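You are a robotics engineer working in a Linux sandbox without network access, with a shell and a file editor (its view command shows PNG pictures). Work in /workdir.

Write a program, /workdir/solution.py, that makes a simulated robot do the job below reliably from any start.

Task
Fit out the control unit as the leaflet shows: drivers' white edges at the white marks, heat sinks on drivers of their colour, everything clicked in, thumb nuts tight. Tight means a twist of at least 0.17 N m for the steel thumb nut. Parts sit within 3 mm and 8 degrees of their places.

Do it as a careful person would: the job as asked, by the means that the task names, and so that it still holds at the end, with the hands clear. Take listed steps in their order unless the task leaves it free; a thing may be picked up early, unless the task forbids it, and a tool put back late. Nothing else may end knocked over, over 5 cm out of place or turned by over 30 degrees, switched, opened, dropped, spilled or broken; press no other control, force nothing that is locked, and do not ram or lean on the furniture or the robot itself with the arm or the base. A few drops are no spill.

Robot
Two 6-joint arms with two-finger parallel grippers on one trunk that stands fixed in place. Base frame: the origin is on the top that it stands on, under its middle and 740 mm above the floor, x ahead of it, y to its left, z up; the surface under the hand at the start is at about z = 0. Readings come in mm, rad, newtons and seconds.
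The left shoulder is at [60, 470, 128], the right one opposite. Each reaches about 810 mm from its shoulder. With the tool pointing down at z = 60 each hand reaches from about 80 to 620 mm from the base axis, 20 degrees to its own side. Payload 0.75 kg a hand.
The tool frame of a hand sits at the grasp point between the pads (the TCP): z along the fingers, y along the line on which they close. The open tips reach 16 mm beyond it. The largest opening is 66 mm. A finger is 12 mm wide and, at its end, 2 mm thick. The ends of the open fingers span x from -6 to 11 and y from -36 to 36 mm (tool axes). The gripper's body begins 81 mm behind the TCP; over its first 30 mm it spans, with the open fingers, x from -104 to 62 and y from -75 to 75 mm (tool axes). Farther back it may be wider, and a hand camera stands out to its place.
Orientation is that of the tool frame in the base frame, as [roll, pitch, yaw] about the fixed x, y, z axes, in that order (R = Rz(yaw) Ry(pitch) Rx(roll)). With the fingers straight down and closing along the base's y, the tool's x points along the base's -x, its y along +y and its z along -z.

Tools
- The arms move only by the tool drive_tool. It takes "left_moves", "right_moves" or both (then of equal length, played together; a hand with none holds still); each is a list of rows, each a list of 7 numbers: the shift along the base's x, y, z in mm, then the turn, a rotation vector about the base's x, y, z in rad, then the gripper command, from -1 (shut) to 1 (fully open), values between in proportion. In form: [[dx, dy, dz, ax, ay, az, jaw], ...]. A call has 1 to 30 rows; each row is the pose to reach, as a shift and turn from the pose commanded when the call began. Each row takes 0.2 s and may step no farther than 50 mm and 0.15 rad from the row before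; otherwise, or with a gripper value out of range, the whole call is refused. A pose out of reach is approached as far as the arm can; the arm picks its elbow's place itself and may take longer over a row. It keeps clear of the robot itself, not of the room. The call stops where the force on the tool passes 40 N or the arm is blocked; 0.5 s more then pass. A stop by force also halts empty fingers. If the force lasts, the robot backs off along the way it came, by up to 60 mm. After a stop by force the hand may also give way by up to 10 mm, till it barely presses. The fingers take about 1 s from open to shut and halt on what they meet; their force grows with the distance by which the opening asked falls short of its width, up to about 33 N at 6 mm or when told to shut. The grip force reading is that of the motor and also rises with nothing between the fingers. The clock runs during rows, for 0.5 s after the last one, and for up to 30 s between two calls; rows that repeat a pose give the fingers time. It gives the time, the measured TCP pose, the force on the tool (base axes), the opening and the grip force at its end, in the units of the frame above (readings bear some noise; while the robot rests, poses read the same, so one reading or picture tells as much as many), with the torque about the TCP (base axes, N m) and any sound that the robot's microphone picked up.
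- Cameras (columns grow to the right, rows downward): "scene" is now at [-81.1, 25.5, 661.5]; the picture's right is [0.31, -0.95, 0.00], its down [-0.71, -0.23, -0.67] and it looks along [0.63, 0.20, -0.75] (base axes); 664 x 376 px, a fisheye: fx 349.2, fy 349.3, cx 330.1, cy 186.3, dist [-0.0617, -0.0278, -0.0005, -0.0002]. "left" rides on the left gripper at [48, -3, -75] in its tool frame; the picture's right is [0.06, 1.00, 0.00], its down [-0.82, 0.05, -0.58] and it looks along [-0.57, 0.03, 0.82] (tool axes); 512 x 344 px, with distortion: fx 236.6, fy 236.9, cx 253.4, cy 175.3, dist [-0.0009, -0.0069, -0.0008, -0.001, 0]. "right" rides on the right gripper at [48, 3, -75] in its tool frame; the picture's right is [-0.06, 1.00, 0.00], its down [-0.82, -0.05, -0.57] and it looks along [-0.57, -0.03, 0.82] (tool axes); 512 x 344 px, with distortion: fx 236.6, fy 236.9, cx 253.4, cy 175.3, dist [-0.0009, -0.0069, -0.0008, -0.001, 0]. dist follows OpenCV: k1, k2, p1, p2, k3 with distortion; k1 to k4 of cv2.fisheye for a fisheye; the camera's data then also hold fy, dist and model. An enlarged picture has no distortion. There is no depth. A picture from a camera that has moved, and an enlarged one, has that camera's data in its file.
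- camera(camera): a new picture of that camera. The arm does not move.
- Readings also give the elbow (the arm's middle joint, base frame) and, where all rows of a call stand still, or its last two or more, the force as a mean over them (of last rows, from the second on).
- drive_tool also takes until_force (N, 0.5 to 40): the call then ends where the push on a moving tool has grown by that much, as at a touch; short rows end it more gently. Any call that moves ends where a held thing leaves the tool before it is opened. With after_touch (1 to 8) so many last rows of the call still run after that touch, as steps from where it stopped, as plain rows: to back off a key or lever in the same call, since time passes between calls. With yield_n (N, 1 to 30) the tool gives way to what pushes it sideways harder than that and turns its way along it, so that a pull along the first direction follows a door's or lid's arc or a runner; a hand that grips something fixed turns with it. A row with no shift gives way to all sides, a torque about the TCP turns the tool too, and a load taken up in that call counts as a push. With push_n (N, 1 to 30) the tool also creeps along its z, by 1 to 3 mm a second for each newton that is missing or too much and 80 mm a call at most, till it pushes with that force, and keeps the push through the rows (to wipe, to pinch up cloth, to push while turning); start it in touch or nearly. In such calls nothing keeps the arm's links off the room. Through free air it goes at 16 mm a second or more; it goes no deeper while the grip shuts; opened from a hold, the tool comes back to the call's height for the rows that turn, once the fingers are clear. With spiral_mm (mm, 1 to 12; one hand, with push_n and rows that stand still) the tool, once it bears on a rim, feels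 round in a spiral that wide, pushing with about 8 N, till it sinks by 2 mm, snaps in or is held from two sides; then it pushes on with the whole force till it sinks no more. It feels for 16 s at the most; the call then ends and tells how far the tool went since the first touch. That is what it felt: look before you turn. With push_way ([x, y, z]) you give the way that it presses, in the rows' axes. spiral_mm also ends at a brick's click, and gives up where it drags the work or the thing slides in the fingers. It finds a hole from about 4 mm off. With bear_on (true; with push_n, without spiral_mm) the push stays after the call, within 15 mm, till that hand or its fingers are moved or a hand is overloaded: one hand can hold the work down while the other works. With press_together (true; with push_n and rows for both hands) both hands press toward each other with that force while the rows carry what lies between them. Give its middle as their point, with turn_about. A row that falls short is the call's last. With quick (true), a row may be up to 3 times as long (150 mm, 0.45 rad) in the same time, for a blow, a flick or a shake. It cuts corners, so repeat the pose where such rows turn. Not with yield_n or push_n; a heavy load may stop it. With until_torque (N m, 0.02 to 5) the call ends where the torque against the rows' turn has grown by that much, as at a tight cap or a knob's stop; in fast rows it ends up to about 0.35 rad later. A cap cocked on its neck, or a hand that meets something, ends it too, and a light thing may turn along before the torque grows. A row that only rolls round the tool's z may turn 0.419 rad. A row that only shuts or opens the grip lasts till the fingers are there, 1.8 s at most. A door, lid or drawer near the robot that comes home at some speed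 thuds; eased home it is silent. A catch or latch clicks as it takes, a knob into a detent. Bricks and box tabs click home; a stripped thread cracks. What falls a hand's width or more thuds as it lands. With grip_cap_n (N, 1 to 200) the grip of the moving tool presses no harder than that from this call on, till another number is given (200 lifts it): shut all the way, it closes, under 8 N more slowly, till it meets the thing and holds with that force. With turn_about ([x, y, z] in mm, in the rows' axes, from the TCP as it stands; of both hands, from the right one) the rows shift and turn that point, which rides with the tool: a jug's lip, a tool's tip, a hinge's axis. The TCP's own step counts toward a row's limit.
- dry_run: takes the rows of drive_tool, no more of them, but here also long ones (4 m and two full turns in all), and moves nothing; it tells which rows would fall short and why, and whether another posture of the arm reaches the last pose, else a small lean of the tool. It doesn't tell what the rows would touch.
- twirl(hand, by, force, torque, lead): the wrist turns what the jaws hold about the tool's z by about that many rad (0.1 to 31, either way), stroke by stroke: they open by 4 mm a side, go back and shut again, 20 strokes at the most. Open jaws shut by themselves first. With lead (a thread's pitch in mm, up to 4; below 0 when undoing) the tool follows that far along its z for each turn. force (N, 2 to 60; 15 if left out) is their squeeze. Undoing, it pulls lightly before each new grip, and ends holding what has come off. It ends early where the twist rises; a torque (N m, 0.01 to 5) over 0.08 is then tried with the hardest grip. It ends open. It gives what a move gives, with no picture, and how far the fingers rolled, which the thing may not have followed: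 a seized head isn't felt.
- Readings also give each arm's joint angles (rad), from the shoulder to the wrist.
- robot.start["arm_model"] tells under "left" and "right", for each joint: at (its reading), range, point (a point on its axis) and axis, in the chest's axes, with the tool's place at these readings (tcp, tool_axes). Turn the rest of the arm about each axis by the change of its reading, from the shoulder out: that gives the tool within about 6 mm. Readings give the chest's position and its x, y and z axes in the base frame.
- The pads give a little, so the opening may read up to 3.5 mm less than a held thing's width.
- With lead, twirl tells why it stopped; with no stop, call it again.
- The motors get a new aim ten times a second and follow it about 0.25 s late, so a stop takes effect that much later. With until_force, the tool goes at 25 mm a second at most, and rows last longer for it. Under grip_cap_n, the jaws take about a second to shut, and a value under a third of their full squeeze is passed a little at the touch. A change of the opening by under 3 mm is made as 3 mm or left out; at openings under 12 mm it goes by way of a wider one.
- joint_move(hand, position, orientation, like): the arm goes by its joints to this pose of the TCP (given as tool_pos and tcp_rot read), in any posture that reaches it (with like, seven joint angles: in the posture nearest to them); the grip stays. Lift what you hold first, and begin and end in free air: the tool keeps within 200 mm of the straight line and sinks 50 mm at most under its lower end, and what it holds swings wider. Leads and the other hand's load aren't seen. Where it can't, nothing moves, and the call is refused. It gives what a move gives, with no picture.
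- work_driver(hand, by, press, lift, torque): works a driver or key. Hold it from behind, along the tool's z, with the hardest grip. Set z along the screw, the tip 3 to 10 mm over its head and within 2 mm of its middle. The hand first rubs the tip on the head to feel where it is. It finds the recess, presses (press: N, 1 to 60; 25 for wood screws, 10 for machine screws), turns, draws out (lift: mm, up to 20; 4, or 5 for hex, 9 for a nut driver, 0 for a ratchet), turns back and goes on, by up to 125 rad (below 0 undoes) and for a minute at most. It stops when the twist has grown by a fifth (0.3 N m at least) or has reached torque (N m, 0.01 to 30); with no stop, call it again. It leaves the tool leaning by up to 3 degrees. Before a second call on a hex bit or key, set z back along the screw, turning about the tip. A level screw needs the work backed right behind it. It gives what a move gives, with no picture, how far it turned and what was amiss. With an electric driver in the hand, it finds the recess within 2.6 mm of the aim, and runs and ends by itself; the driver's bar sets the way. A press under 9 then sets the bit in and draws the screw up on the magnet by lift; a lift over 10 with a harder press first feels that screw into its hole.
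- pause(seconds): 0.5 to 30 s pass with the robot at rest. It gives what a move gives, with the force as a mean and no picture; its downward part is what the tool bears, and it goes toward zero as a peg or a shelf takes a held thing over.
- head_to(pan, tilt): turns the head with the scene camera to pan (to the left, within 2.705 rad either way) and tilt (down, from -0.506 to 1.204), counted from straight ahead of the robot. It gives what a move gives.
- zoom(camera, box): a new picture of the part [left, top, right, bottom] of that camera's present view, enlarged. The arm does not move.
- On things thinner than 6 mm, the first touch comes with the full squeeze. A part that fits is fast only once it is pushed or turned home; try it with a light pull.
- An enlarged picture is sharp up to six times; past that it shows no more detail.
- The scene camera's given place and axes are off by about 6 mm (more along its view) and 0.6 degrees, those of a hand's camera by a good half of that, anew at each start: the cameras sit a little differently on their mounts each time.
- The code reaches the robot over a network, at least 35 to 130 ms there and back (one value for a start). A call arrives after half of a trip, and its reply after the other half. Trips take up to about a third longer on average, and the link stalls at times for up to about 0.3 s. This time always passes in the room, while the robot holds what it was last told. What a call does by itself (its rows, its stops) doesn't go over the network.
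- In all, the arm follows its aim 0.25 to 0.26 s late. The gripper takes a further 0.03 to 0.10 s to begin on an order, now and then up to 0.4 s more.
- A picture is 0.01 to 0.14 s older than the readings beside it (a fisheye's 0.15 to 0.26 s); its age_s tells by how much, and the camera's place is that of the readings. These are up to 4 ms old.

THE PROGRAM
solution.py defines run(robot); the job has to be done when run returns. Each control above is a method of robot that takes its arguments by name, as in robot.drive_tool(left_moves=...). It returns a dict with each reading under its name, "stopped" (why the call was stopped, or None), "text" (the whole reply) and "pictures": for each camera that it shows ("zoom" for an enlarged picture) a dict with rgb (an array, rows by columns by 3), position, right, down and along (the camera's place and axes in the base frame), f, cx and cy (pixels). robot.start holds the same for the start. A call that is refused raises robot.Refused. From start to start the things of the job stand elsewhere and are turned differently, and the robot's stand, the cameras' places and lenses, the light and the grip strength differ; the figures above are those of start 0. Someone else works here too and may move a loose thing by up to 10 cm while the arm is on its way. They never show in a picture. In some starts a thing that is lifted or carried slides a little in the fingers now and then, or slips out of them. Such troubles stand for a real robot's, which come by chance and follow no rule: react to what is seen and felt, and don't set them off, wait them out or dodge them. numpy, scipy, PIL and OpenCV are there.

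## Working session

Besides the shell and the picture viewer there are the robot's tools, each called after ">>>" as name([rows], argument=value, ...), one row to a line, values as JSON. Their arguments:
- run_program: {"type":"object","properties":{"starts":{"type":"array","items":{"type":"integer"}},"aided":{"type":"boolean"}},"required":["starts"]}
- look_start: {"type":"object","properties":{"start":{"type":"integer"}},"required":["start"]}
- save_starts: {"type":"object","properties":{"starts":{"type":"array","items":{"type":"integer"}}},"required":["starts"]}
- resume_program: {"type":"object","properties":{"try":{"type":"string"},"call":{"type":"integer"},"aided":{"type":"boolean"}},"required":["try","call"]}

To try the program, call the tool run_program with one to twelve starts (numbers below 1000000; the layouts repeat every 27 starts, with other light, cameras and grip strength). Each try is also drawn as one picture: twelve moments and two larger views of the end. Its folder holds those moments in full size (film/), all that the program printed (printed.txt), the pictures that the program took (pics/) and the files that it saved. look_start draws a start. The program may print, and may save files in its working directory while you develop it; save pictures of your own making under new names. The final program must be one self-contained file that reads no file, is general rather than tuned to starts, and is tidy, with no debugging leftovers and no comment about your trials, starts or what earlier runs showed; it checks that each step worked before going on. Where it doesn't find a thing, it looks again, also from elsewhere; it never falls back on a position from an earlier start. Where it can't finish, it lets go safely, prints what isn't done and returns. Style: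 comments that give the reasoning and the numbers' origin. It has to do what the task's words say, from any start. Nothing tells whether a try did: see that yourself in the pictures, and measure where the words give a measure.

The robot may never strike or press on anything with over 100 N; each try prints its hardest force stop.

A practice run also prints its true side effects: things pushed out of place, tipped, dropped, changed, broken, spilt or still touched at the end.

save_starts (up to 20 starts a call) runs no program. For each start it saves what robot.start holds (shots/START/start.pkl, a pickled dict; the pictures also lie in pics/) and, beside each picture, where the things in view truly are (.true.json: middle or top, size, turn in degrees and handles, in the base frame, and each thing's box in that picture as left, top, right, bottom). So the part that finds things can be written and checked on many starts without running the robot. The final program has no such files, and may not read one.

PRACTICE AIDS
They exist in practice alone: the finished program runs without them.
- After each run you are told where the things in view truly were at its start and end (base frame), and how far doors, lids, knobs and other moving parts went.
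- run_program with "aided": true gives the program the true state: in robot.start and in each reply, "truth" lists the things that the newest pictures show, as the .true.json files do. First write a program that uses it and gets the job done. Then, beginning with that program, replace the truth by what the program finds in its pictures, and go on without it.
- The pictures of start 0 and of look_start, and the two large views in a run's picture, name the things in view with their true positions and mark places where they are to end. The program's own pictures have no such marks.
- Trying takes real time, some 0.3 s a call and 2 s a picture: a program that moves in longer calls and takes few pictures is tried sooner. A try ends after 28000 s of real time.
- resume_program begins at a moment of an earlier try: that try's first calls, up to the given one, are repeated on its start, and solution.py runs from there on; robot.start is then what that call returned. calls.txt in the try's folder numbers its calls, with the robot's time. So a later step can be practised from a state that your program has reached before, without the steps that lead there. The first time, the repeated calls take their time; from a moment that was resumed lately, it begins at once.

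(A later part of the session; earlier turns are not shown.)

```bash
cd /workdir; cat src/40_vision* src/45_search*
```

```text
# ------------------------------------------------------------------ fitting shapes to pictures

# On log colours: shadows change all three channels alike, so brightness counts less than hue.
HUE_FIRST = 1.5 * np.eye(3) - np.full((3, 3), 1.0 / 3)


class View:
    """A picture without distortion and the pose T of its camera (x right, y down, z along the view).

    tint is the camera's colour cast; the exposure is the picture's own, and the mat in it tells that.
    """

    def __init__(self, picture, T, tint=None):
        self.rgb = cv2.GaussianBlur(picture['rgb'].astype(np.float32), (0, 0), 0.8)
        self.height, self.width = self.rgb.shape[:2]
        self.f, self.centre, self.T = picture['f'], np.array([picture['cx'], picture['cy']]), T
        cast_on_mat = np.log(self.rgb[::6, ::6].reshape(-1, 3) + 1) - np.log(PAINT_RGB[0])
        level = cast_on_mat.mean(1)
        hue = cast_on_mat - level[:, None]
        if tint is None:
            tint = np.zeros(3)
            for width in (0.2, 0.15, 0.1, 0.06, 0.04):
                weight = np.exp(-((hue - tint) ** 2).sum(1) / width ** 2) * (level > -0.6)
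                tint = weight @ hue / (weight.sum() + 1e-9)
        on_mat = (np.linalg.norm(hue - tint, axis=1) < 0.06) & (level > -0.7)
        self.tint, self.gain = tint, np.exp(tint + (np.percentile(level[on_mat], 65) if on_mat.mean() > 0.03 else 0.1))

    @property
    def origin(self):
        return self.T[:3, 3]

    def project(self, points):
        X = (points - self.origin) @ self.T[:3, :3]
        return self.centre + self.f * X[..., :2] / np.maximum(X[..., 2:], 1e-3)

    def rays(self, pixels):
        return unit(np.c_[(pixels - self.centre) / self.f, np.ones(len(pixels))]) @ self.T[:3, :3].T

    def inside(self, pixels, border=0.0):
        return ((pixels >= border) & (pixels <= [self.width - 1 - border, self.height - 1 - border])).all(-1)

    def scale(self, point):
        """Pixels per mm at that point."""
        return self.f / max(1.0, (point - self.origin) @ self.T[:3, 2])

    def sample(self, pixels, image=None):
        pixels = np.asarray(pixels, np.float32)
        return cv2.remap(self.rgb if image is None else image, pixels[..., 0], pixels[..., 1], cv2.INTER_LINEAR,
                         borderMode=cv2.BORDER_REPLICATE)


class Outline:
    """The edge points of a shape at pose T that a view should show, and the colour step expected at each."""

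    def __init__(self, view, shape, T, others=(), most=700, blind=()):
        R = T[:3, :3]
        P = carry(T, shape.edge_at)
        sight = (P - view.origin) @ R
        front_a, front_b = (sight * shape.face_a).sum(1) < 0, (sight * shape.face_b).sum(1) < 0
        drawn = (front_a != front_b) | (front_a & shape.edge_sharp)
        index = np.flatnonzero(drawn & view.inside(view.project(P), 4) & ((P - view.origin) @ view.T[:3, 2] > 10))
        index = index[np.linspace(0, len(index) - 1, min(len(index), 2 * most)).astype(int)]
        P, n = P[index], len(index)
        at = view.project(P)
        along = unit(view.project(P + 0.1 * shape.edge_way[index] @ R.T) - at)
        across = np.c_[-along[:, 1], along[:, 0]]
        # One ray at the edge tells whether it is hidden; one to each side tells what it separates.
        rays = view.rays(np.vstack([at, at + 1.5 * across, at - 1.5 * across]))
        depth, paint, normal, body = cast([(shape, T), *others], view.origin, rays)
        colour = np.log(shaded(paint, normal) + 10)
        a, b = slice(n, 2 * n), slice(2 * n, None)
        self.crease = (paint[a] == paint[b]) & (body[a] == body[b])
        keep = (depth[:n] > np.linalg.norm(P - view.origin, axis=1) - 0.15) & ((body[a] == 0) | (body[b] == 0))
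        keep &= ~self.crease | ((normal[a] * normal[b]).sum(1) < 0.85)
        # Where the outline of what hides the shape is itself unsure, stay a few pixels away from it.
        if blind and n:
            for side in (-6, 6):
                for way in (across, along):
                    keep &= cast(blind, view.origin, view.rays(at + side * way))[0] > np.linalg.norm(P - view.origin, axis=1) + 3
        self.index, self.points, self.across = index[keep], shape.edge_at[index[keep]], across[keep]
        self.crease, self.change = self.crease[keep], ((colour[a] - colour[b]) @ HUE_FIRST)[keep]
        self.rim = ((body[a] == 0) != (body[b] == 0))[keep]

    def match(self, view, T, reach):
        """Looks up to reach pixels across each edge for its colour step: pixel, offset and strength (0 to 1)."""
        at = view.project(carry(T, self.points))
        stride = max(1.0, reach / 12)
        count = int(np.ceil(reach / stride)) + 2
        offsets = np.arange(-count, count + 1) * stride
        line = view.sample(at[:, None] + offsets[:, None] * self.across[:, None])
        rise = ((line[:, 2:] - line[:, :-2]) / (line.mean(1, keepdims=True) + 10)) @ HUE_FIRST
        size = np.linalg.norm(rise, axis=2)
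        answer = (rise * unit(self.change)[:, None]).sum(2)
        answer *= np.clip(answer / (size + 1e-6) * 1.4, 0, 1)
        # Which of two faces of one colour is the brighter depends on the lamps: either sign counts there.
        unsigned = self.crease | (np.linalg.norm(self.change, axis=1) < 0.15)
        answer[unsigned] = size[unsigned]
        enough = np.where(unsigned, 0.12, np.clip(0.3 * np.linalg.norm(self.change, axis=1), 0.08, 0.3))[:, None]
        before, mid, after = answer[:, :-2], answer[:, 1:-1], answer[:, 2:]
        offsets = offsets[2:-2]
        merit = np.tanh(mid / enough) * ((mid >= before) & (mid > after)) * np.exp(-0.7 * (offsets / reach) ** 2)
        rows, k = np.arange(len(at)), merit.argmax(1)
        before, mid, after = before[rows, k], mid[rows, k], after[rows, k]
        fine = np.clip(0.5 * (before - after) / np.minimum(before - 2 * mid + after, -1e-6), -1, 1)
        strength = np.tanh(np.maximum(mid - 0.02, 0) / enough[:, 0]) * (merit[rows, k] > 0)
        return at, offsets[k] + fine * stride, strength


def pixel_slopes(view, T, points, across):
    """How far each edge moves across itself in the picture for a small step of the pose T."""
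    X = (carry(T, points) - view.origin) @ view.T[:3, :3]
    slope = np.c_[across, -(across * X[:, :2]).sum(1) / X[:, 2]] * (view.f / X[:, 2:])
    slope = slope @ view.T[:3, :3].T @ T[:3, :3]
    return np.c_[slope, np.cross(points, slope)]


class Fit:
    """A pose T, the share of the expected edges found there, their number, and T's information matrix."""

    def __init__(self, T, score=0.0, count=0, info=np.zeros((6, 6))):
        self.T, self.score, self.count, self.info = T, score, count, info


def stiffness(sigmas, axes=np.eye(3)):
    """Information matrix of spreads (3 in mm, 3 in degrees) that are given along the rows of axes."""
    A = np.kron(np.eye(2), axes)
    return A.T @ np.diag(1 / (np.array(sigmas, float) * [1, 1, 1, DEG, DEG, DEG]) ** 2) @ A


def adjoint(T):
    """Takes a small step in the axes of pose T to the same motion as a step of the frame that T is given in."""
    R = T[:3, :3]
    return np.block([[R, np.cross(T[:3, 3], R.T).T], [np.zeros((3, 3)), R]])


def fit(view, shape, T, prior, reach=2.0, others=(), blind=(), expected=None, most=700):
    """Pulls the shape's edges onto the picture's, from up to reach mm away.

    prior is an information matrix in the shape's axes that ties the pose to expected (T if left out).
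    """
    expected = T if expected is None else expected
    reach = float(np.clip(reach * view.scale(carry(T, shape.middle)), 3, 60))
    reaches = [reach]
    while reaches[-1] > 2.5:
        reaches.append(max(2.5, reaches[-1] * 0.6))
    for reach in reaches + [2.0]:
        outline = Outline(view, shape, T, others, most, blind)
        if len(outline.points) < 12:
            return Fit(T)
        at, offset, strength = outline.match(view, T, reach)
        # Creases of bevels lie close together and mislead from afar; neighbouring points err alike,
        # so all together count as some 60 independent ones.
        trust = np.where(outline.crease, 0.15 if reach > 5 else 0.5, 1.0)
        spread = max(0.4, reach / 5)
        for _ in range(4):
            miss = offset + ((at - view.project(carry(T, outline.points))) * outline.across).sum(1)
            weight = trust * strength / (1 + (miss / (1.5 * spread)) ** 2) ** 2 * min(1, 60 / len(miss)) / spread ** 2
            J = pixel_slopes(view, T, outline.points, outline.across)
            info = J.T @ (J * weight[:, None])
            T = T @ step(np.linalg.solve(info + prior, J.T @ (weight * miss) + prior @ gap(T, expected)))
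    score = (trust * np.minimum(1, 1.5 * strength) * np.exp(-(miss / 1.2) ** 2)).sum() / trust.sum()
    return Fit(T, score, len(miss), info)


# ------------------------------------------------------------------ searching for shapes by their colours

# How bright a face may be, against its paint: one that looks up, and one that is upright or in a shadow.
SHADES = np.array([[0.62, 0.8, 1.0, 1.25], [0.28, 0.4, 0.56, 0.78]])
EDGE_WORTH = 0.6        # mm2 of the right colour that each cell along a right edge is worth, per mm of its length


def likeness(colours, gain):
    """How well each colour fits each paint, lit and shaded, from 0 to 1: shape (..., paints, 2)."""
    expected = np.log(np.minimum(255, PAINT_RGB[:, None, None] * SHADES[..., None] * gain) + 12).reshape(-1, 3)
    grey = np.ones(3) / np.sqrt(3)
    hue = expected - np.log(gain)
    hue -= hue.mean(1, keepdims=True)
    strength = np.linalg.norm(hue, axis=1, keepdims=True)
    along = unit(hue + [1e-3, 0, -1e-3])
    # Gloss washes a colour out but hardly shifts its hue, hence the wider spread along it.
    axes = np.stack([along / (0.06 + 0.25 * strength), np.cross(grey, along) / (0.06 + 0.08 * strength),
                     np.broadcast_to(grey / 0.35, along.shape)], 1).astype(np.float32)
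    centres, costs = (axes @ expected[..., None]).astype(np.float32), []
    for some in np.array_split(np.log(colours.reshape(-1, 3).astype(np.float32) + 12), colours.size // 12000 + 1):
        miss = axes @ some.T - centres
        costs.append((miss * miss).sum(1).reshape(2 * len(PAINTS), SHADES.shape[1], -1).min(1).T)
    return np.exp(-np.vstack(costs) / 2).reshape(*colours.shape[:-1], len(PAINTS), 2)


def grown(mask, cells):
    size = 2 * int(round(cells)) + 1
    return cv2.dilate(mask.astype(np.uint8), cv2.getStructuringElement(cv2.MORPH_ELLIPSE, (size, size))) > 0


def ridges(image, least):
    """How clearly an image of log colours shows an edge, from 0 to 1, for each of 6 directions."""
    gx, gy = (cv2.Sobel(image.astype(np.float32), cv2.CV_32F, *order, scale=0.25) for order in ((1, 0), (0, 1)))
    size, angle = np.sqrt((gx * gx + gy * gy).mean(2)), np.arctan2(2 * (gx * gy).sum(2), (gx * gx - gy * gy).sum(2))
    return [np.clip(size / least - 0.4, 0, 1) * np.maximum(np.cos(angle - k * np.pi / 3), 0) ** 2 for k in range(6)]


def drawing(paint, normal, body):
    """An image in which all faces differ."""
    return np.dstack([np.log(PAINT_RGB[paint]), normal, 0.5 * (body >= 0)])


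class Patch:
    """A square of cells round a point of a view, and for each paint what a cell gains from being of that paint
    rather than the mat or one of the known bodies, whose places may be off by doubt mm.

    Colours don't tell white on white or green on green. With edges, those that no known body has gain too.
    """

    def __init__(self, view, centre, radius, spread, known, doubt, edges):
        self.view, self.centre, self.cell = view, centre, max(radius / 20, (radius + spread) / 70)
        self.half, self.rim = int((radius + spread) / self.cell) + 4, int(radius / self.cell) + 3
        sight = unit(centre - view.origin)
        right = unit(np.cross(view.T[:3, 1], sight))
        k = np.arange(-self.half, self.half + 1) * self.cell
        self.points = centre + k[None, :, None] * right + k[:, None, None] * np.cross(sight, right)
        self.rays = unit(self.points - view.origin)
        at = view.project(self.points)
        blur = 0.35 * self.cell * view.scale(centre)
        colours = np.mean([view.sample(at + blur * np.array(corner)) for corner in itertools.product((-1, 0, 1), repeat=2)], 0)
        like = likeness(colours, view.gain)
        depth, paint, normal, body = (a.reshape(len(k), len(k), *a.shape[1:]) for a in cast(known, view.origin, self.rays.reshape(-1, 3)))
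        ground = like[..., 0, :].max(2)
        for p in np.unique(paint[body >= 0]):
            ground = np.maximum(ground, like[..., p, :].max(2) * grown((paint == p) & (body >= 0), doubt / self.cell))
        self.open = view.inside(at) & ~grown(depth < norm(centre - view.origin) - radius, 1)
        self.gain = (like - ground[..., None, None]) * self.open[..., None, None]
        self.edges = []
        if edges:
            for seen, expected in zip(ridges(np.log(colours + 10), 0.08), ridges(drawing(paint, normal, body), 0.05)):
                new = seen * self.open * np.where(grown(expected > 0.3, 1), 0.25, 1)
                self.edges.append(cv2.GaussianBlur(cv2.dilate(new, np.ones((3, 3))), (0, 0), 1) - 0.12)

    def stencil(self, shape, T, window):
        """Weights on the gains: the shape's faces and edges, and against them its main paint in a band outside it."""
        rays = self.rays[window]
        _, paint, normal, body = (a.reshape(*rays.shape[:2], *a.shape[1:]) for a in cast([(shape, T)], self.view.origin, rays.reshape(-1, 3)))
        face = np.where(body < 0, -1, 2 * paint + (normal[..., 2] < 0.55))
        gain, inside = self.gain.reshape(*self.open.shape, -1), face >= 0
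        beyond = -np.clip(self.gain[..., shape.solids[0].paint, :].max(2), 0, 1)
        layers = [(gain[..., f], face == f) for f in np.unique(face[inside])] + [(beyond, grown(inside, 3) & ~grown(inside, 0.6))]
        if self.edges:
            layers += [(seen, EDGE_WORTH / self.cell * drawn) for seen, drawn in zip(self.edges, ridges(drawing(paint, normal, body), 0.15))]
        return layers, inside

    def best_place(self, shape, T, level):
        """Slides the shape, which T has at the patch's centre, to where it gains most: gain (mm2) and pose."""
        window = (slice(self.half - self.rim, self.half + self.rim + 1),) * 2
        total = sum(cv2.matchTemplate(np.ascontiguousarray(gain, np.float32), mask.astype(np.float32), cv2.TM_CCORR)
                    for gain, mask in self.stencil(shape, T, window)[0])
        row, column = np.unravel_index(total.argmax(), total.shape)
        way = self.points[row + self.rim, column + self.rim] - self.view.origin
        way = way * ((self.centre - self.view.origin)[2] / way[2] if level else 1)
        return total.max() * self.cell ** 2, shift(*(self.view.origin + way - self.centre)) @ T

    def judge(self, shape, T):
        """The gain (mm2) of the shape at T, and its share of the shape's visible area."""
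        layers, inside = self.stencil(shape, T, (slice(None),) * 2)
        total = sum((gain * mask).sum() for gain, mask in layers)
        return total * self.cell ** 2, total / max((inside & self.open).sum(), 0.3 * inside.sum(), 1)


def merit(found):
    return found.gain * (0.05 + found.score)


def locate(view, shape, guesses, spread, sigmas, known=(), blind=(), doubt=3.0, level=True, tries=4, edges=False):
    """The best fit of a shape that lies within spread mm of one of the guesses, which share their place.

    sigmas say how far the edges may pull it from there, in the base frame's axes. With level, it is slid along
    the table rather than across the view. The fit also carries the gain and share of its colours.
    """
    known = [*known, *blind]
    centre = carry(guesses[0], shape.middle)
    for spread in [spread] + [shape.radius / 3] * bool(spread > 0.1 * norm(centre - view.origin)):
        patch, found = Patch(view, centre, shape.radius, spread, known, doubt, edges), []
        for T in guesses:
            lift = np.array([0, 0, carry(T, shape.middle)[2] - centre[2]]) * level
            sight = unit(centre - view.origin)
            along = sight * lift[2] / min(sight[2], -0.2)
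            found.append(patch.best_place(shape, shift(*(centre + along - carry(T, shape.middle))) @ T, level))
        found.sort(key=lambda entry: -entry[0])
        centre = carry(found[0][1], shape.middle)
        guesses = [T for _, T in found[:max(12, len(found) // 8)]]
    fits = []
    for _, T in found[:tries]:
        prior = stiffness(sigmas, T[:3, :3])
        result = fit(view, shape, T, prior, 2.5 * patch.cell, known, blind, most=250)
        result.gain, result.share = patch.judge(shape, result.T)
        fits.append(result)
    return max(fits, key=merit)
```

```bash
cd /workdir; cat src/50_arm*
```

```text
# ------------------------------------------------------------------ the arms
# The links are those of robot.start['arm_model']: waist, shoulder, elbow and a wrist whose three axes meet.

SHOULDER = {'left': np.array([59.7, 470, 128.1]), 'right': np.array([59.7, -470, 128.1])}
JOINT_SIGNS = {'left': np.array([-1, 1, 1, -1, 1, -1]), 'right': np.ones(6)}
UPPER_ARM, FOREARM, HAND, ELBOW_BEND = 305.94, 300.0, 200.0, 0.1974
# The joints' ranges less a margin; the elbow and the wrist also stay away from their straight positions.
LOWEST = np.array([-2.9, -1.7, 0.34, -2.9, 0.35, -2.9])
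HIGHEST = np.array([2.9, 1.17, 2.95, 2.9, 2.1, 2.9])
# A joint sticks until its aim has moved by up to this much (rad), as seen in sweeps back and forth.
STICKING = np.array([0.012, 0.055, 0.028, 0.022, 0.018, 0.014])
# By so much the places scatter where it comes to rest on the same move.
SCATTER = np.array([0.002, 0.005, 0.007, 0.003, 0.005, 0.003])
# The joints' stiffness in N mm per rad.
SPRINGS = np.array([43, 265, 227, 10.4, 37, 10.4]) * 1e3
# Swung to and fro by these angles, a wrist joint ends within 2 mrad of its aim; else it moves in jumps of 5 to 12.
SHAKE = np.array([18, -14, 11, -9, 7, -5, 3, 0, 0]) / 1000
SHOULDER_JOINT, WRIST_JOINTS = np.eye(6)[1], np.arange(6) > 2
REACH = 604.0
DOWN = np.diag([-1.0, 1.0, -1.0])


def forward(side, q):
    upper, fore = rz(q[0]) @ ry(q[1] + ELBOW_BEND), rz(q[0]) @ ry(q[1] + q[2])
    R = fore @ rz(q[3]) @ ry(q[4]) @ rz(q[5])
    return pose(R, SHOULDER[side] + UPPER_ARM * upper[:, 2] + FOREARM * fore[:, 2] + HAND * R[:, 2])


def inverse(side, T):
    """Joint angles with the elbow up; for a pose that is too far, those of the arm stretched toward it."""
    wrist = T[:3, 3] - HAND * T[:3, 2] - SHOULDER[side]
    bend = np.arccos(np.clip((wrist @ wrist - UPPER_ARM ** 2 - FOREARM ** 2) / (2 * UPPER_ARM * FOREARM), -1, 1))
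    waist, elbow = np.arctan2(wrist[1], wrist[0]), bend + ELBOW_BEND
    shoulder = (np.arctan2(np.hypot(*wrist[:2]), wrist[2]) - ELBOW_BEND
                - np.arctan2(FOREARM * np.sin(bend), UPPER_ARM + FOREARM * np.cos(bend)))
    M = (rz(waist) @ ry(shoulder + elbow)).T @ T[:3, :3]
    return np.array([waist, shoulder, elbow, np.arctan2(M[1, 2], M[0, 2]), np.arccos(np.clip(M[2, 2], -1, 1)),
                     np.arctan2(M[2, 1], -M[2, 0])])


def droop(q):
    """How far the motors must aim beyond the joints to bear the arm's weight (fitted to rests in 32 postures)."""
    fore = ry(q[1] + q[2])
    wrist = fore @ rz(q[3])
    pull = np.cross(UP, (wrist @ ry(q[4]))[:, 2])
    shoulder = 2.8 - 20 * np.sin(q[1] + ELBOW_BEND) - 17.6 * np.sin(q[1] + q[2]) - 3 * pull[1]
    return np.array([0, shoulder, -4.7, -8.4 * pull @ fore[:, 2], -4 * pull @ wrist[:, 1], 0]) / 1000


def friction(q):
    """How far each joint trails its aim for its friction, which at the shoulder grows with the load."""
    return np.array([2.3, 8.3 - 460 * droop(q)[1], 7.7, 2.5, 4.0, 2.4]) / 1000


def slack(q):
    """How far the tightest joint is from the end of its usable range."""
    return float(np.minimum(q - LOWEST, HIGHEST - q).min())


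def picture_pose(picture):
    U, _, V = np.linalg.svd(np.array([picture['right'], picture['down'], picture['along']]).T)
    return pose(U @ V, picture['position'])


def swung(T, target, way, point):
    """The tool's pose T, turned about way like the target and swung about the wrist till that point of it lies on the
    line that runs along way through its place at the target. A millimetre leans it by just a quarter of a degree."""
    wrist, turn = carry(T, (0, 0, -HAND)), rotvec(target @ inv(T)) @ way
    lever = carry(T, point) - wrist
    miss = carry(target, point) - carry(T, point) - turn * np.cross(way, lever)
    return shift(*wrist) @ pose(rotation(turn * way + np.cross(way, miss) / (lever @ way))) @ shift(*-wrist) @ T


class Trouble(Exception):
    """A step did not come out as it should."""


class Stopped(Trouble):
    """The robot ended a move early."""


class Lost(Trouble):
    """A thing is not where it was thought to be."""


class Link:
    """The robot's controls and its newest readings."""

    def __init__(self, robot):
        self.robot, self.angles, self.sounds = robot, {}, []
        self.take(robot.start)

    def take(self, reply):
        self.last = reply
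        self.sounds += [reply['heard']] if reply.get('heard') else []
        for side in SHOULDER:
            q = np.array(reply[f'{side}_joint angles'])[[0, 1, 3, 4, 5, 6]] * JOINT_SIGNS[side]
            # The place of the TCP is read more finely than the joints' angles that it comes from.
            change = wrap(inverse(side, pose(forward(side, q)[:3, :3], reply[f'{side}_tool_pos'])) - q)
            self.angles[side] = q + change * (np.abs(change).max() < 0.03)
        return reply

    def snapped(self, since):
        return any('snap' in sound or 'click' in sound for sound in self.sounds[since:])

    def do(self, control, **arguments):
        return self.take(getattr(self.robot, control)(**arguments))

    def zoom(self, camera, box):
        return self.robot.zoom(camera=camera, box=[round(float(b), 1) for b in box])['pictures']['zoom']


class Arm:
    """One arm. Poses are the true ones of its fingers: the readings, corrected by the calibration."""

    def __init__(self, link, side, lens):
        self.link, self.side, self.lens = link, side, lens
        self.base, self.offsets, self.flange = EYE, np.zeros(6), EYE
        self.sights = []                        # joint angles, the unit's pose in the tool frame, and its true pose
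        self.mount = self.eye = inv(forward(side, self.q)) @ picture_pose(lens)     # the camera as told, and as it is
        self.tint = View(lens, EYE).tint
        self.aim, self.jaw = self.q, 1.0
        self.lead = np.zeros(6)                 # the way that each joint has turned last
        self.held = self.grasp = None           # the part between the fingers
        self.taken = self.grip = None           # its pose in the tool frame: when it was taken, and when last seen

    def reading(self, name):
        return self.link.last[f'{self.side}_{name}']

    @property
    def q(self):
        return self.link.angles[self.side]

    @property
    def opening(self):
        return self.reading('gripper_width')

    @property
    def T(self):
        return self.place(self.q)

    def place(self, q):
        return self.base @ forward(self.side, q + self.offsets) @ self.flange

    def solve(self, T):
        q = inverse(self.side, inv(self.base) @ T @ inv(self.flange)) - self.offsets
        return np.r_[q[:5], wrap(q[5])]

    def within_reach(self, T):
        """The pose T, drawn level toward the shoulder by as much as it lies out of reach."""
        wrist = carry(inv(self.base) @ T @ inv(self.flange), (0, 0, -HAND)) - SHOULDER[self.side]
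        excess = norm(wrist[:2]) - np.sqrt(max(REACH ** 2 - wrist[2] ** 2, 0))
        return shift(*(-max(excess, 0) * unit(wrist[:2]))) @ T

    def calibrate(self):
        """Fits the place of its base, its joints' offsets and its flange to the sights."""
        spreads = np.array([8, 8, 3, 0.01, 0.01, 0.02] + [0.05] * 6 + [1, 1, 1.5, 0.003, 0.003, 0.003])
        foot, weights, x = shift(*SHOULDER[self.side][:2]), np.ones(len(self.sights)), np.zeros(18)

        def misses(x):
            base, self.offsets, flange = (x * spreads).reshape(3, 6)
            self.base, self.flange = foot @ step(base) @ inv(foot), step(flange)
            return np.array([gap(true, self.place(q) @ seen) for q, seen, true in self.sights]) / [0.3, 0.3, 0.3, 0.002, 0.002, 0.0012]

        for _ in range(3):
            x = least_squares(lambda x: np.r_[x, (misses(x) * weights[:, None]).ravel()], x, method='lm', ftol=1e-4, diff_step=None).x
            weights = 1 / np.sqrt(1 + (misses(x) ** 2).mean(1) / 2)
        log('  calibrate', np.sqrt((misses(x) ** 2).mean(0)), (x * spreads / np.r_[1, 1, 1, [DEG] * 9, 1, 1, 1, [DEG] * 3]))

    def hold(self, part, grasp, grip):
        """Notes a part between the fingers, which centre it and line it up with their pads."""
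        closing, grip = grip[:3, grasp.axis], grip.copy()
        if part.kind != 'nut':
            grip[:3, :3] = rotation(np.cross(closing, [0, np.sign(closing[1]), 0])) @ grip[:3, :3]
        grip[1, 3] -= carry(grip, part.shape.middle)[1]
        self.held, self.grasp, self.taken, self.grip, part.T = part, grasp, grip, grip, None

    def bodies(self):
        """What of the hand hides things from its camera."""
        return [(fingers(round(self.opening * 2) / 2), self.T)] + ([(self.held.shape, self.T @ self.grip)] if self.held else [])

    def look(self, points, margin=0.0):
        """An enlarged picture that shows these points with so many mm round them."""
        lens, X = self.lens, carry(inv(self.T @ self.eye), np.atleast_2d(points))
        depth = np.maximum(X[:, 2:], 30)
        at, pad = lens['f'] * X[:, :2] / depth + [lens['cx'], lens['cy']], lens['f'] * margin / depth
        size = np.array(lens['rgb'].shape[1::-1], float)
        low, high = np.clip((at - pad).min(0), 0, size), np.clip((at + pad).max(0), 0, size)
        # The shapes are true to about 0.2 mm: more than 6 pixels a mm would only show their faults.
        half = size / 2 * np.clip(max(((high - low) / size).max(), lens['f'] / depth.min() / 6), 1 / 6, 1)
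        middle = np.clip((low + high) / 2, half, size - half)
        return View(self.link.zoom(self.side, [*(middle - half), *(middle + half)]), self.T @ self.eye, self.tint)

    def rows(self, aims):
        A, *rest = (forward(self.side, q + droop(q)) for q in (self.aim, *aims))
        rows, turn = [], np.zeros(3)
        for B in rest:
            # Past half a turn the rotation vector goes on growing rather than flipping over.
            w = rotvec(B[:3, :3] @ A[:3, :3].T)
            turn = min(w, w - 2 * np.pi * unit(w), key=lambda v: norm(v - turn))
            rows.append([*map(float, B[:3, 3] - A[:3, 3]), *map(float, turn), self.jaw])
        return {f'{self.side}_moves': rows}

    def allowed(self, T, spare):
        """The robot keeps the hand well away from the arm's own base, and only it knows just how far."""
        inward = SHOULDER[self.side][:2] - carry(T, TIP)[:2]
        if norm(inward) > 215:
            return True
        way = np.linspace(self.aim, self.solve(shift(*-60 * unit(inward), 130) @ T), 9)[1:]
        way = [*way, self.solve(shift(*spare * unit(inward)) @ T)]
        short = self.link.robot.dry_run(**self.rows(way)).get(f'{self.side} hand would fall short', '')
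        return str(len(way)) not in short.split('(')[0]

    def follow(self, aims, **options):
        """Moves the aim through these joint angles, a row each, or more where a step is too long."""
        path = []
        for start, end in zip([self.aim, *aims], aims):
            n = 1
            while True:
                poses = [forward(self.side, start + (end - start) * k / n) for k in range(n + 1)]
                steps = np.array([gap(A, B) for A, B in zip(poses, poses[1:])])
                if np.linalg.norm(steps[:, :3], axis=1).max() < 44 and np.linalg.norm(steps[:, 3:], axis=1).max() < 0.135:
                    break
                n += 1 + n // 4
            path += [start + (end - start) * k / n for k in range(1, n + 1)]
            self.lead = np.clip(self.lead + (end - start) / friction(end), -1, 1)
        # 20 rows turn by less than half a turn, so that their rotation vectors stay unambiguous.
        for first in range(0, len(path), 20):
            reply = self.link.do('drive_tool', **self.rows(path[first:first + 20]), **options)
            self.aim = path[first:first + 20][-1]
            if reply['stopped'] or 'now the measured one' in reply['text'] or 'push_n' in options:
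                self.aim, self.lead = self.q, np.zeros(6)
            self.check(reply)
        return reply

    def check(self, reply):
        # The thinnest part, a fuse, keeps the fingers more than 3 mm apart.
        if self.held and self.jaw == -1 and (self.opening < 1.5 or 'left the tool' in (reply['stopped'] or '')):
            part, self.held = self.held, None
            part.hints = [carry(self.T @ self.grip, part.shape.middle)]
            raise Trouble(f'the {part.name} has slipped out of the {self.side} hand')
        if reply['stopped']:
            raise Stopped(reply['stopped'])

    def rested(self):
        """Rows count from the robot's own aim, which stops and falling short shift unseen. At rest in free air
        the joints tell where it is, but for where they happen to stick."""
        error = self.aim - self.q - self.lead * friction(self.q)
        log('      rested', error * 1000)
        self.aim = self.aim - error + np.clip(0.6 * error, -SCATTER, SCATTER)

    def relax(self):
        """Ends any push or pull, and stays where it is."""
        self.follow([self.q] * 2)
        self.lead = np.zeros(6)

    def open_to(self, width, **options):
        self.jaw = float(np.clip(width / 33 - 1, -1, 1))
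        return self.follow([self.aim] * 2, **options)

    def come_in(self, target, way, back=25.0):
        """Arrives at the target along the direction way, from so many mm back, with every joint last moved as it
        moves on that way. Then the joints' friction holds the hand off its aim by the same amount each time,
        and the hand goes straight on when the aim does."""
        goal = self.solve(target)
        start, before = (goal + wrap(self.solve(self.within_reach(shift(*-way * d) @ target)) - goal) for d in (back, 6))
        turning = np.where(goal - before < -1e-3, -1, 1)
        aim = goal + turning * friction(goal)
        wound = aim - turning * np.maximum(turning * (goal - start), 1.3 * STICKING)
        self.follow([aim + start - goal, wound, wound, *(wound + (aim - wound) * k for k in (0.4, 0.7, 0.9, 1, 1, 1))])
        self.rested()

    def settle(self, target, way):
        """Comes in until the wrist can do the rest."""
        for _ in range(3):
            self.come_in(target, way)
            miss = carry(self.T, TIP) - carry(target, TIP)
            log('    settle', miss, rotvec(self.T @ inv(target)) / DEG)
            if norm(np.cross(miss, way)) < 2.0 and norm(miss) < 4.0 and norm(gap(self.T, target)[3:]) < 1.0 * DEG:
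                break

    def steer(self, target, way, point, advance):
        """Goes on along way by so many mm, and onto the target's line."""
        start = swung(self.T, target, way, point)
        self.glide([shift(*way * d) @ start for d in np.linspace(0, advance, int(advance / 4) + 2)[1:]])

    def trim(self, target, way, point, reach, fine=0.35, drop=0.0):
        """Swings a point of the tool onto the target's line, till no wrist joint puts it off by more than fine mm,
        nor what reaches so far out from the tool's axis. With drop, this is to hold after a dip by that much."""
        level = carry(self.T, point)[2] - drop
        for _ in range(5):
            q = self.dipped(self.q, point, level if drop else None)
            change = wrap(self.solve(swung(self.place(q), target, way, point)) - q)
            wrong = np.abs(change) * [0, 0, 0, HAND * np.sin(q[4]), HAND, reach] > fine
            log('    trim', change[3:] * 1000)
            if not wrong.any():
                break
            aim = np.where(wrong, self.q + change, self.aim)
            self.follow([aim + wrong * angle for angle in SHAKE])
            self.aim, self.lead = aim + 0.6 * wrong * (self.q - aim), self.lead * ~wrong

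    def dipped(self, q, point, level):
        """The joint angles q with the shoulder turned till that point of the tool is at that level."""
        for _ in range(3 if level is not None else 0):
            here, on = (carry(self.place(q + SHOULDER_JOINT * angle), point)[2] for angle in (0, 1e-3))
            q = q + SHOULDER_JOINT * 1e-3 * (level - here) / (on - here)
        return q

    def dip(self, point, drop, force):
        """Lowers a point of the tool by drop mm, and on till it bears with that force or a few mm more.
        Only the shoulder turns: the other joints stay stuck, so the way is a known arc without their jumps."""
        at = carry(self.T, point)
        aim = self.dipped(self.q, point, at[2] - drop) + SHOULDER_JOINT * (friction(self.q) + self.leaning(-UP * force, at))
        start = np.where(SHOULDER_JOINT, self.aim, self.q)
        self.follow([*np.linspace(start, aim, int(drop / 3) + 3)[1:], aim])
        self.lead = SHOULDER_JOINT

    def leaning(self, force, point):
        """By how much the aim must go beyond the joints for that point of the hand to press with that force (N)."""
        local = carry(inv(self.T), point)
        slopes = np.array([carry(self.place(self.q + 1e-4 * axis), local) - point for axis in np.eye(6)]) / 1e-4
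        return slopes @ force / SPRINGS

    def glide(self, poses, **options):
        """Goes on from where the hand is through these poses. A joint that turns back is first given its slack."""
        q, lead, half, aims = self.q, self.lead, friction(self.q), []
        sag = self.aim - q - lead * half
        for T in poses:
            new = q + wrap(self.solve(self.within_reach(T)) - q)
            turned = np.where(np.abs(new - q) > 0.0012, np.sign(new - q), lead)
            if (turned * lead < 0).any():
                aims.append(q + sag + turned * half)
            q, lead = new, turned
            aims.append(q + sag + lead * half)
        reply = self.follow([*aims, aims[-1]], **options)
        self.lead = lead
        return reply
```

```bash
cd /workdir; cat src/55_survey* src/60_room*
```

```text
# ------------------------------------------------------------------ the table, as the scene camera shows it

AREA = np.array([[-60, -640], [700, 640]])      # corners of the stretch of table that is searched
PLAN_SCALE = 1.5                                # pixels per mm, about what the enlarged pictures resolve


def scene_box(lens, points):
    """The box of the fisheye's picture that holds these points."""
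    K = np.array([[lens['f'], 0, lens['cx']], [0, lens['fy'], lens['cy']], [0, 0, 1]])
    X = carry(inv(picture_pose(lens)), points)[None]
    at = cv2.fisheye.projectPoints(X, np.zeros(3), np.zeros(3), K, np.array(lens['dist'], float))[0][0]
    size = lens['rgb'].shape[1::-1]
    return [*np.clip(at.min(0), 0, size), *np.clip(at.max(0), 0, size)]


def stitched(lens, tiles):
    """Joins enlarged pictures into one view from the same place that looks straight down: a plan of the table."""
    origin, tint = np.array(lens['position'], float), View(lens, EYE).tint
    height, width = ((AREA[1] - AREA[0]) * PLAN_SCALE).astype(int)
    T = pose([[0, -1, 0], [-1, 0, 0], [0, 0, -1]], origin)
    f, (cy, cx) = origin[2] * PLAN_SCALE, (AREA[1] - origin[:2]) * PLAN_SCALE
    total, weights = np.zeros((height, width, 3), np.float32), np.full((height, width), 1e-3, np.float32)
    for tile in tiles:
        H = (np.array([[tile['f'], 0, tile['cx']], [0, tile['f'], tile['cy']], [0, 0, 1]]) @ picture_pose(tile)[:3, :3].T
             @ T[:3, :3] @ np.linalg.inv([[f, 0, cx], [0, f, cy], [0, 0, 1]]))
        weight = np.outer(*(np.hanning(n) for n in tile['rgb'].shape[:2])).astype(np.float32) ** 2 * 1e6
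        rgb = (tile['rgb'] / View(tile, EYE, tint).gain * np.exp(tint)).astype(np.float32)
        weight, rgb = (cv2.warpPerspective(image, H, (width, height), flags=cv2.INTER_LINEAR | cv2.WARP_INVERSE_MAP)
                       for image in (weight, rgb))
        total += rgb * weight[..., None]
        weights += weight
    return View({'rgb': total / weights[..., None], 'f': f, 'cx': cx, 'cy': cy}, T, tint)


def shared_out(things, fits):
    """Pairs things with fits from their rows, no two from the same column, for the greatest merit in all."""
    rows, columns = linear_sum_assignment(np.array([[merit(found) for found in row] for row in fits]), maximize=True)
    return [(things[row], fits[row][column]) for row, column in zip(rows, columns)]


class Survey:
    """Finds things in a plan of the table by what its colours leave unexplained."""

    CELL = 2.0

    def __init__(self, plan):
        self.plan, size = plan, 1 / (self.CELL * PLAN_SCALE)
        self.like = likeness(cv2.resize(plan.rgb, None, fx=size, fy=size, interpolation=cv2.INTER_AREA), plan.gain)
        self.rays = plan.rays((np.indices(self.like.shape[:2]).reshape(2, -1).T[:, ::-1] + 0.5) / size - 0.5)
        # Only what lies on the mat counts, not the floor beside the table.
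        mat = cv2.erode((self.like[..., 0, 0] > 0.6).astype(np.uint8), np.ones((7, 7)))
        beside = cv2.fillConvexPoly(np.ones(mat.shape, np.float32), cv2.convexHull(cv2.findNonZero(mat)), 0)
        self.ground, self.known = np.maximum(self.like[..., 0, :].max(2), beside), []
        # What reaches past the far end of the plan is the leaflet, a carton or the like.
        _, number = cv2.connectedComponents(cv2.morphologyEx((self.ground < 0.5).astype(np.uint8), cv2.MORPH_OPEN, np.ones((9, 9))))
        self.clutter = grown(np.isin(number, number[:6][number[:6] > 0]) & (self.places()[..., 0] > 600), 3)

    def places(self, height=0.0):
        """Where each cell's ray comes down to that height."""
        origin = self.plan.origin
        return (origin + self.rays * (height - origin[2]) / self.rays[:, 2:]).reshape(*self.ground.shape, 3)

    def explain(self, shape, T, wholly=False, doubt=5.0):
        """From now on the colours of this body, or all that it covers, no longer count."""
        _, paint, _, body = (a.reshape(*self.ground.shape, -1)[..., 0] for a in cast([(shape, T)], self.plan.origin, self.rays))
        for p in np.unique(paint[body == 0]):
            covered = grown((paint == p) & (body == 0), doubt / self.CELL)
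            self.ground = np.maximum(self.ground, covered * (1 if wholly else self.like[..., p, :].max(2)))
        self.known.append((shape, T))

    def excess(self, paint):
        return np.maximum(self.like[..., PAINT_NO[paint], :].max(2) - self.ground, 0) * ~self.clutter

    def peaks(self, paint, width, height, count):
        """The places, at that height, where a square so wide holds most of the paint."""
        cells = 2 * round(width / self.CELL / 2) + 1
        amount, places = cv2.GaussianBlur(cv2.blur(self.excess(paint), (cells, cells)), (0, 0), cells / 5), []
        while len(places) < count and amount.max() > 0.03:
            at = np.unravel_index(amount.argmax(), amount.shape)
            places.append(self.places(height)[at])
            cv2.circle(amount, (int(at[1]), int(at[0])), int(1.2 * cells), 0, -1)
        return places

    def pale(self):
        return self.like[..., PAINT_NO['white'], 0] - self.ground > 0.25

    def leaflet(self):
        """Its foot is the longest straight line with white behind it and none before it."""
        points, feet = self.places()[self.pale()], []
        for yaw in np.arange(-60, 60, 0.5) * DEG:
            counts = np.histogram(points @ rz(yaw)[:, 0], 500, (0, 1000))[0]
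            rise = np.convolve(counts, [1, 1, 1, 0, -1, -1, -1], 'same')
            feet.append((rise.max(), yaw, 2.0 * rise.argmax()))
        rise, yaw, distance = max(feet)
        if rise * self.CELL ** 2 / 6 < 220:
            raise Trouble('the leaflet is not in view')
        across, along, _ = (points @ rz(yaw)).T
        along = along[(across > distance) & (across < distance + 8)]
        middles = np.arange(-600, 600, 2)
        inside = np.array([(np.abs(along - middle) < 215).sum() for middle in middles])
        return pose(rz(yaw)) @ shift(distance, np.median(middles[inside == inside.max()]))

    def unit(self):
        """Also corrects the camera's height, which the unit's apparent size tells."""
        found = self.best(UNIT, self.peaks('pcb', 100, PCB_TOP, 2), 1, 30, 10)
        if found:
            found = fit(self.plan, UNIT, found.T, stiffness([10, 10, 10, 0.5, 0.5, 3]), 3)
        if not found or found.score < 0.3:
            raise Trouble('the unit is not in view')
        self.plan.T = shift(z=-found.T[2, 3]) @ self.plan.T
        return flat(*found.T[:2, 3], yaw_of(found.T))

    def best(self, shape, places, turns, spread, rise=3.0):
        """The best fit of something large that stands on the table near one of these places."""
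        fits = [locate(self.plan, shape, [flat(*place[:2], yaw) for yaw in np.arange(0, 360 / turns, 6) * DEG], spread,
                       [6, 6, rise, 0.5, 0.5, 5], self.known) for place in places]
        return max(fits, key=merit, default=None)

    def racks(self):
        """Each rack with its pose."""
        _, _, sizes, middles = cv2.connectedComponentsWithStats(grown(self.pale(), 2).astype(np.uint8))
        large = [k for k in np.argsort(-sizes[:, cv2.CC_STAT_AREA])[1:5] if sizes[k, cv2.CC_STAT_AREA] * self.CELL ** 2 > 3000]
        places = [self.places()[int(middles[k, 1]), int(middles[k, 0])] for k in large]
        shapes = (FUSE_RACK, DRIVER_RACK)
        fits = [[self.best(shape, [place], 1, 40) for place in places] for shape in shapes]
        return [(shape, found.T) for shape, found in shared_out(shapes, fits) if found.share > 0.3]

    def parts(self, parts, unit_pose):
        """Gives each of these parts the best of the spots of its colour, no two parts the same spot."""
        origin = self.plan.origin
        for colour in dict.fromkeys(part.colour for part in parts):
            rivals, spots = [part for part in parts if part.colour == colour], []
            for place in self.peaks(colour, max(part.shape.radius for part in rivals) * 1.1, 8, len(rivals) + 5):
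                # What shows against the unit's top has fallen onto it.
                higher = spot_under(place + (origin - place) * PCB_TOP / (origin[2] - 8), unit_pose)
                spots.append(higher if higher[2] else place * [1, 1, 0])
            fits = [[locate(self.plan, part.shape, part.usual_poses(spot), 12, [4, 4, 3, 8, 8, 10], self.known, tries=3)
                     for spot in spots] for part in rivals]
            for part in rivals:
                part.hints = part.hints[:1] + spots[:len(rivals) + 2]
            yield from shared_out(rivals, fits)

# ------------------------------------------------------------------ where everything is, and moving through it

def nearest(points, bodies, beyond=60.0):
    """Least distance of the points from the (shape, pose) pairs, or beyond if that is less."""
    for shape, T in bodies:
        local = (points - T[:3, 3]) @ T[:3, :3]
        local = local[((local > shape.low - beyond) & (local < shape.high + beyond)).all(1)]
        if len(local):
            beyond = min(beyond, shape.distance(local).min())
    return beyond


class Room:
    """The arms, the unit, the parts and what stands about."""

    def __init__(self, robot):
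        self.link = Link(robot)
        self.arms = [Arm(self.link, side, robot.start['pictures'][side]) for side in SHOULDER]
        self.parts = parts_in_order()
        self.unit = self.leaflet = None
        self.racks = {}                 # shape: pose
        self.fixed = [(ARM_BASE, shift(*place[:2])) for place in SHOULDER.values()] + [(HEAD_POST, EYE)]

    def other(self, arm):
        return self.arms[arm is self.arms[0]]

    def holder(self, part):
        return next((arm for arm in self.arms if arm.held is part), None)

    def fitted(self):
        return [(part.shape, self.unit @ part.seat) for part in self.parts if part.fitted]

    def bodies(self, but=None):
        """All that stands on the table."""
        loose = [(part.shape, part.T) for part in self.parts if part.T is not None and not part.fitted and part is not but]
        return [(UNIT, self.unit), (LEAFLET, self.leaflet), *self.racks.items(), *self.fitted(), *loose, *self.fixed]

    def clearance(self, arm, q, opening, bodies, load=None):
        """How near the fingers with their load come to the bodies, and how near the rest of the arm comes to
        them or to the table."""
        T = arm.place(q)
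        on_fingers, on_hand = (carry(T, points) for points in hand_points(round(opening)))
        if load is not None:
            on_fingers = np.vstack([on_fingers, carry(T, load)])
        elbow = SHOULDER[arm.side] + UPPER_ARM * (rz(q[0]) @ ry(q[1] + ELBOW_BEND))[:, 2]
        forearm = np.linspace(elbow, carry(T, (0, 0, -HAND)), 12)
        # A stud could pass between the hand's points, so the unit's corners are tried against the hand too.
        studs = carry(self.unit, [(side * POST_X, BACK_ROW, STUD_TOP) for side in SIDES])
        return nearest(on_fingers, bodies, 30), min(nearest(on_hand, bodies), on_hand[:, 2].min(), nearest(studs, [(HAND_BODY, T)]),
                                                    nearest(forearm, [(LEAFLET, self.leaflet)], 100) - 40)

    def home(self, arm, waist):
        """Joint angles with the hand drawn in and high up, where it can turn freely."""
        q = arm.solve(pose(DOWN, SHOULDER[arm.side] * [1, 1, 0] + [230, 0, 260]))
        return np.r_[waist, q[1:5], 0.0]

    def travel(self, arm, goal):
        """Takes the hand to the goal, as high as it has to go over what lies between; by way of home if need be."""
        other = self.other(arm)
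        bodies = self.bodies() + [(HAND_BODY, other.T), *other.bodies()]
        load = None if arm.held is None else carry(arm.grip, arm.held.shape.edge_at[::12])
        opening, start = max(arm.opening, 33 * (arm.jaw + 1)), arm.q

        def raised(q, rise):
            return q + wrap(arm.solve(arm.within_reach(shift(z=rise) @ arm.place(q))) - q) if rise else q

        def room_at(q):
            points = carry(arm.place(q), TIP[None] if load is None else np.vstack([TIP, load]))
            return min(*self.clearance(arm, q, opening, bodies, load), points[:, 2].min() - 5)

        def over(stations):
            """The way through the stations, raised where it is tight, and the least room along it."""
            line = [start]
            for a, b in zip(stations, stations[1:]):
                steps = max(np.abs(b - a).max() / 0.12, norm(arm.place(a)[:3, 3] - arm.place(b)[:3, 3]) / 25)
                line += list(np.linspace(a, b, int(steps) + 2)[1:])
            rises = [next((rise for rise in range(0, 160, 15) if room_at(raised(q, rise)) > 18), 0) for q in line]
            # The hand trails its aim by more than a row, so it goes up two rows early and comes down two late.
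            rises = [max(rises[max(k - 2, 0):k + 3]) for k in range(len(line))]
            middle = [raised(q, rise) for q, rise in zip(line, rises)]
            up = [raised(start, rise) for rise in range(15, rises[0], 15)]
            down = [raised(goal, rise) for rise in range(0, rises[-1], 15)][::-1]
            return [*up, *middle[:1] * 2, *middle[1:], *middle[-1:], *down], min(map(room_at, middle + up[1:] + down[:-2]))

        here, there = (np.r_[self.home(arm, q[0])[:5], q[5]] for q in (start, goal))
        enough, tried = min(15, room_at(start) - 2, room_at(goal) - 2), []
        for stations in ([start, goal], [start, there, goal], [start, here, goal], [start, here, there, goal]):
            tried.append(over(stations))
            if tried[-1][1] > max(enough, 5):
                break
        way, room = max(tried, key=lambda entry: entry[1])
        log('  travel', arm.side, len(tried), len(way), room)
        if room < min(enough, 3):
            raise Trouble(f'the {arm.side} hand has no free way')
        arm.follow(way)

    def park(self, arm):
        """Out of the way of the other arm."""
        if abs(arm.q[0]) > 0.1 or norm(arm.q[1:5] - self.home(arm, 0)[1:5]) > 0.2:
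            self.travel(arm, np.r_[self.home(arm, 0)[:5], arm.q[5]])

    # -------------------------------------------------------------- the scene camera

    def plan_view(self):
        """A plan of the table, taken with both arms swung out of the picture."""
        for arm in self.arms:
            if self.unit is not None:
                self.park(arm)
            arm.follow([self.home(arm, 0.9 * np.sign(SHOULDER[arm.side][1]))])
        self.link.do('head_to', pan=0.0, tilt=1.0)
        lens = self.link.robot.camera(camera='scene')['pictures']['scene']
        corners = [[(x, y, 0) for x in xs for y in (y0, y0 + 360)] for xs in ((-40, 310), (280, 680)) for y0 in (-660, -340, -20, 300)]
        plan = stitched(lens, [self.link.zoom('scene', scene_box(lens, points)) for points in corners])
        for arm in self.arms:
            arm.follow([self.home(arm, 0)])
        return plan

    def survey(self):
        """Finds the unit, what stands about and every part that is still loose."""
        survey = Survey(self.plan_view())
        for shape, T in self.fixed:
            survey.explain(shape, T, wholly=True, doubt=12)
        self.unit = survey.unit()
        for shape, T in [(UNIT, self.unit), *self.fitted()]:
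            survey.explain(shape, T)
        self.leaflet = survey.leaflet()
        survey.explain(LEAFLET, self.leaflet, wholly=True, doubt=8)
        self.racks = dict(survey.racks())
        for shape, T in self.racks.items():
            survey.explain(shape, T)
        loose = [part for part in self.parts if not part.fitted and not self.holder(part)]
        for part in loose:
            part.T = None
            if part.kind == 'bridge':
                found = survey.best(part.shape, survey.peaks(part.colour, 100, BRIDGE_TOP, 2), 2, 60)
                if found and found.share > 0.3:
                    survey.explain(part.shape, found.T)
                    part.T = found.T
        for part, found in survey.parts([part for part in loose if part.kind != 'bridge'], self.unit):
            if found.share > 0.1 and found.score > 0.2:
                part.T = found.T

    # -------------------------------------------------------------- calibration

    def calibrate_eye(self, arm):
        """Finds how the camera really sits on the hand from the fingers that it sees."""
        tool = inv(arm.mount)
        prior = adjoint(tool).T @ stiffness([2.5, 2.5, 4, 0.2, 0.2, 0.2]) @ adjoint(tool)
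        for width in (66, 20):
            arm.open_to(width)
            view = arm.look(carry(arm.T, [TIP + [0, side * width / 2, -10] for side in SIDES]), 16)
            view.T = EYE
            found = max((fit(view, fingers(round(arm.opening, 1)), shift(z=depth) @ tool, prior, reach, expected=tool)
                         for depth, reach in ((0, 1), (0, 5), (-5, 4), (5, 4))), key=lambda f: f.score)
            log('eye', arm.side, found.score, gap(inv(arm.mount), found.T))
            if found.score > 0.35:
                tool, prior = found.T, prior + found.info
                arm.eye = inv(tool)

    def viewpoints(self, arm, point, distance, count):
        """Postures that show a point well from about that distance and differ as much as they can."""
        random, bodies, postures = np.random.default_rng(0), self.bodies(), []
        for _ in range(600):
            # The fingers leave free the part of the picture that lies less than 25 degrees off their direction.
            R = rotation([*random.uniform(-0.75, 0.75, 2), 0]) @ DOWN @ rz(random.uniform(-np.pi, np.pi))
            camera = point - random.uniform(0.89, 1.11) * distance * R @ ry(-16 * DEG)[:, 2]
            q = arm.solve(pose(R, camera - R @ arm.eye[:3, 3]))
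            if slack(q) > 0.15 and camera[2] > point[2] + 0.73 * distance and np.greater(self.clearance(arm, q, 66, bodies), (29, 50)).all():
                if cast(bodies, camera, unit(point - camera)[None])[0][0] > norm(point - camera) - 35:
                    postures.append(q)
        if not postures:
            return []
        chosen = [min(postures, key=lambda q: abs(q[3]) + abs(q[4] - 1.3) + abs(q[5]))]
        while len(chosen) < min(count, len(postures)):
            chosen.append(max(postures, key=lambda q: min(norm((q - c) * [1, 2, 2, 2, 2, 0.6]) for c in chosen)))
        return sorted(chosen, key=lambda q: q[5])

    def calibrate_arm(self, arm):
        """The joints read up to 5 degrees wrong. Views of the unit from several postures tell by how much."""
        arm.open_to(66)
        middle = shift(z=PCB_TOP)
        for q in self.viewpoints(arm, carry(self.unit, middle[:3, 3]), 243, 7):
            self.travel(arm, q)
            arm.follow([q] * 3)
            view = arm.look(carry(self.unit, middle[:3, 3]), 125)
            found = locate(view, UNIT, [self.unit @ pose(rz(a * DEG)) for a in (-8, -4, 0, 4, 8)], 50, [30, 30, 20, 5, 5, 8],
                           blind=arm.bodies(), level=False, tries=3)
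            found = fit(view, UNIT, found.T, stiffness([30, 30, 30, 5, 5, 5]), 3, arm.bodies(), arm.bodies(), most=1200)
            log('unit view', arm.side, found.score, found.count, gap(self.unit, found.T))
            if found.score > 0.45:
                arm.sights.append((arm.q, inv(arm.T) @ found.T @ middle, self.unit @ middle))
                arm.calibrate()
        if len(arm.sights) < 4:
            raise Trouble(f'the {arm.side} hand has too few good views of the unit')
        self.park(arm)

    def set_up(self):
        for arm in self.arms:
            # Drawing in first keeps the hand clear of whatever stands in front of it.
            arm.follow([np.r_[arm.q[0], self.home(arm, 0)[1:5], arm.q[5]], self.home(arm, 0)])
            self.calibrate_eye(arm)
        self.survey()
        for arm in self.arms[::-1]:
            self.calibrate_arm(arm)
```

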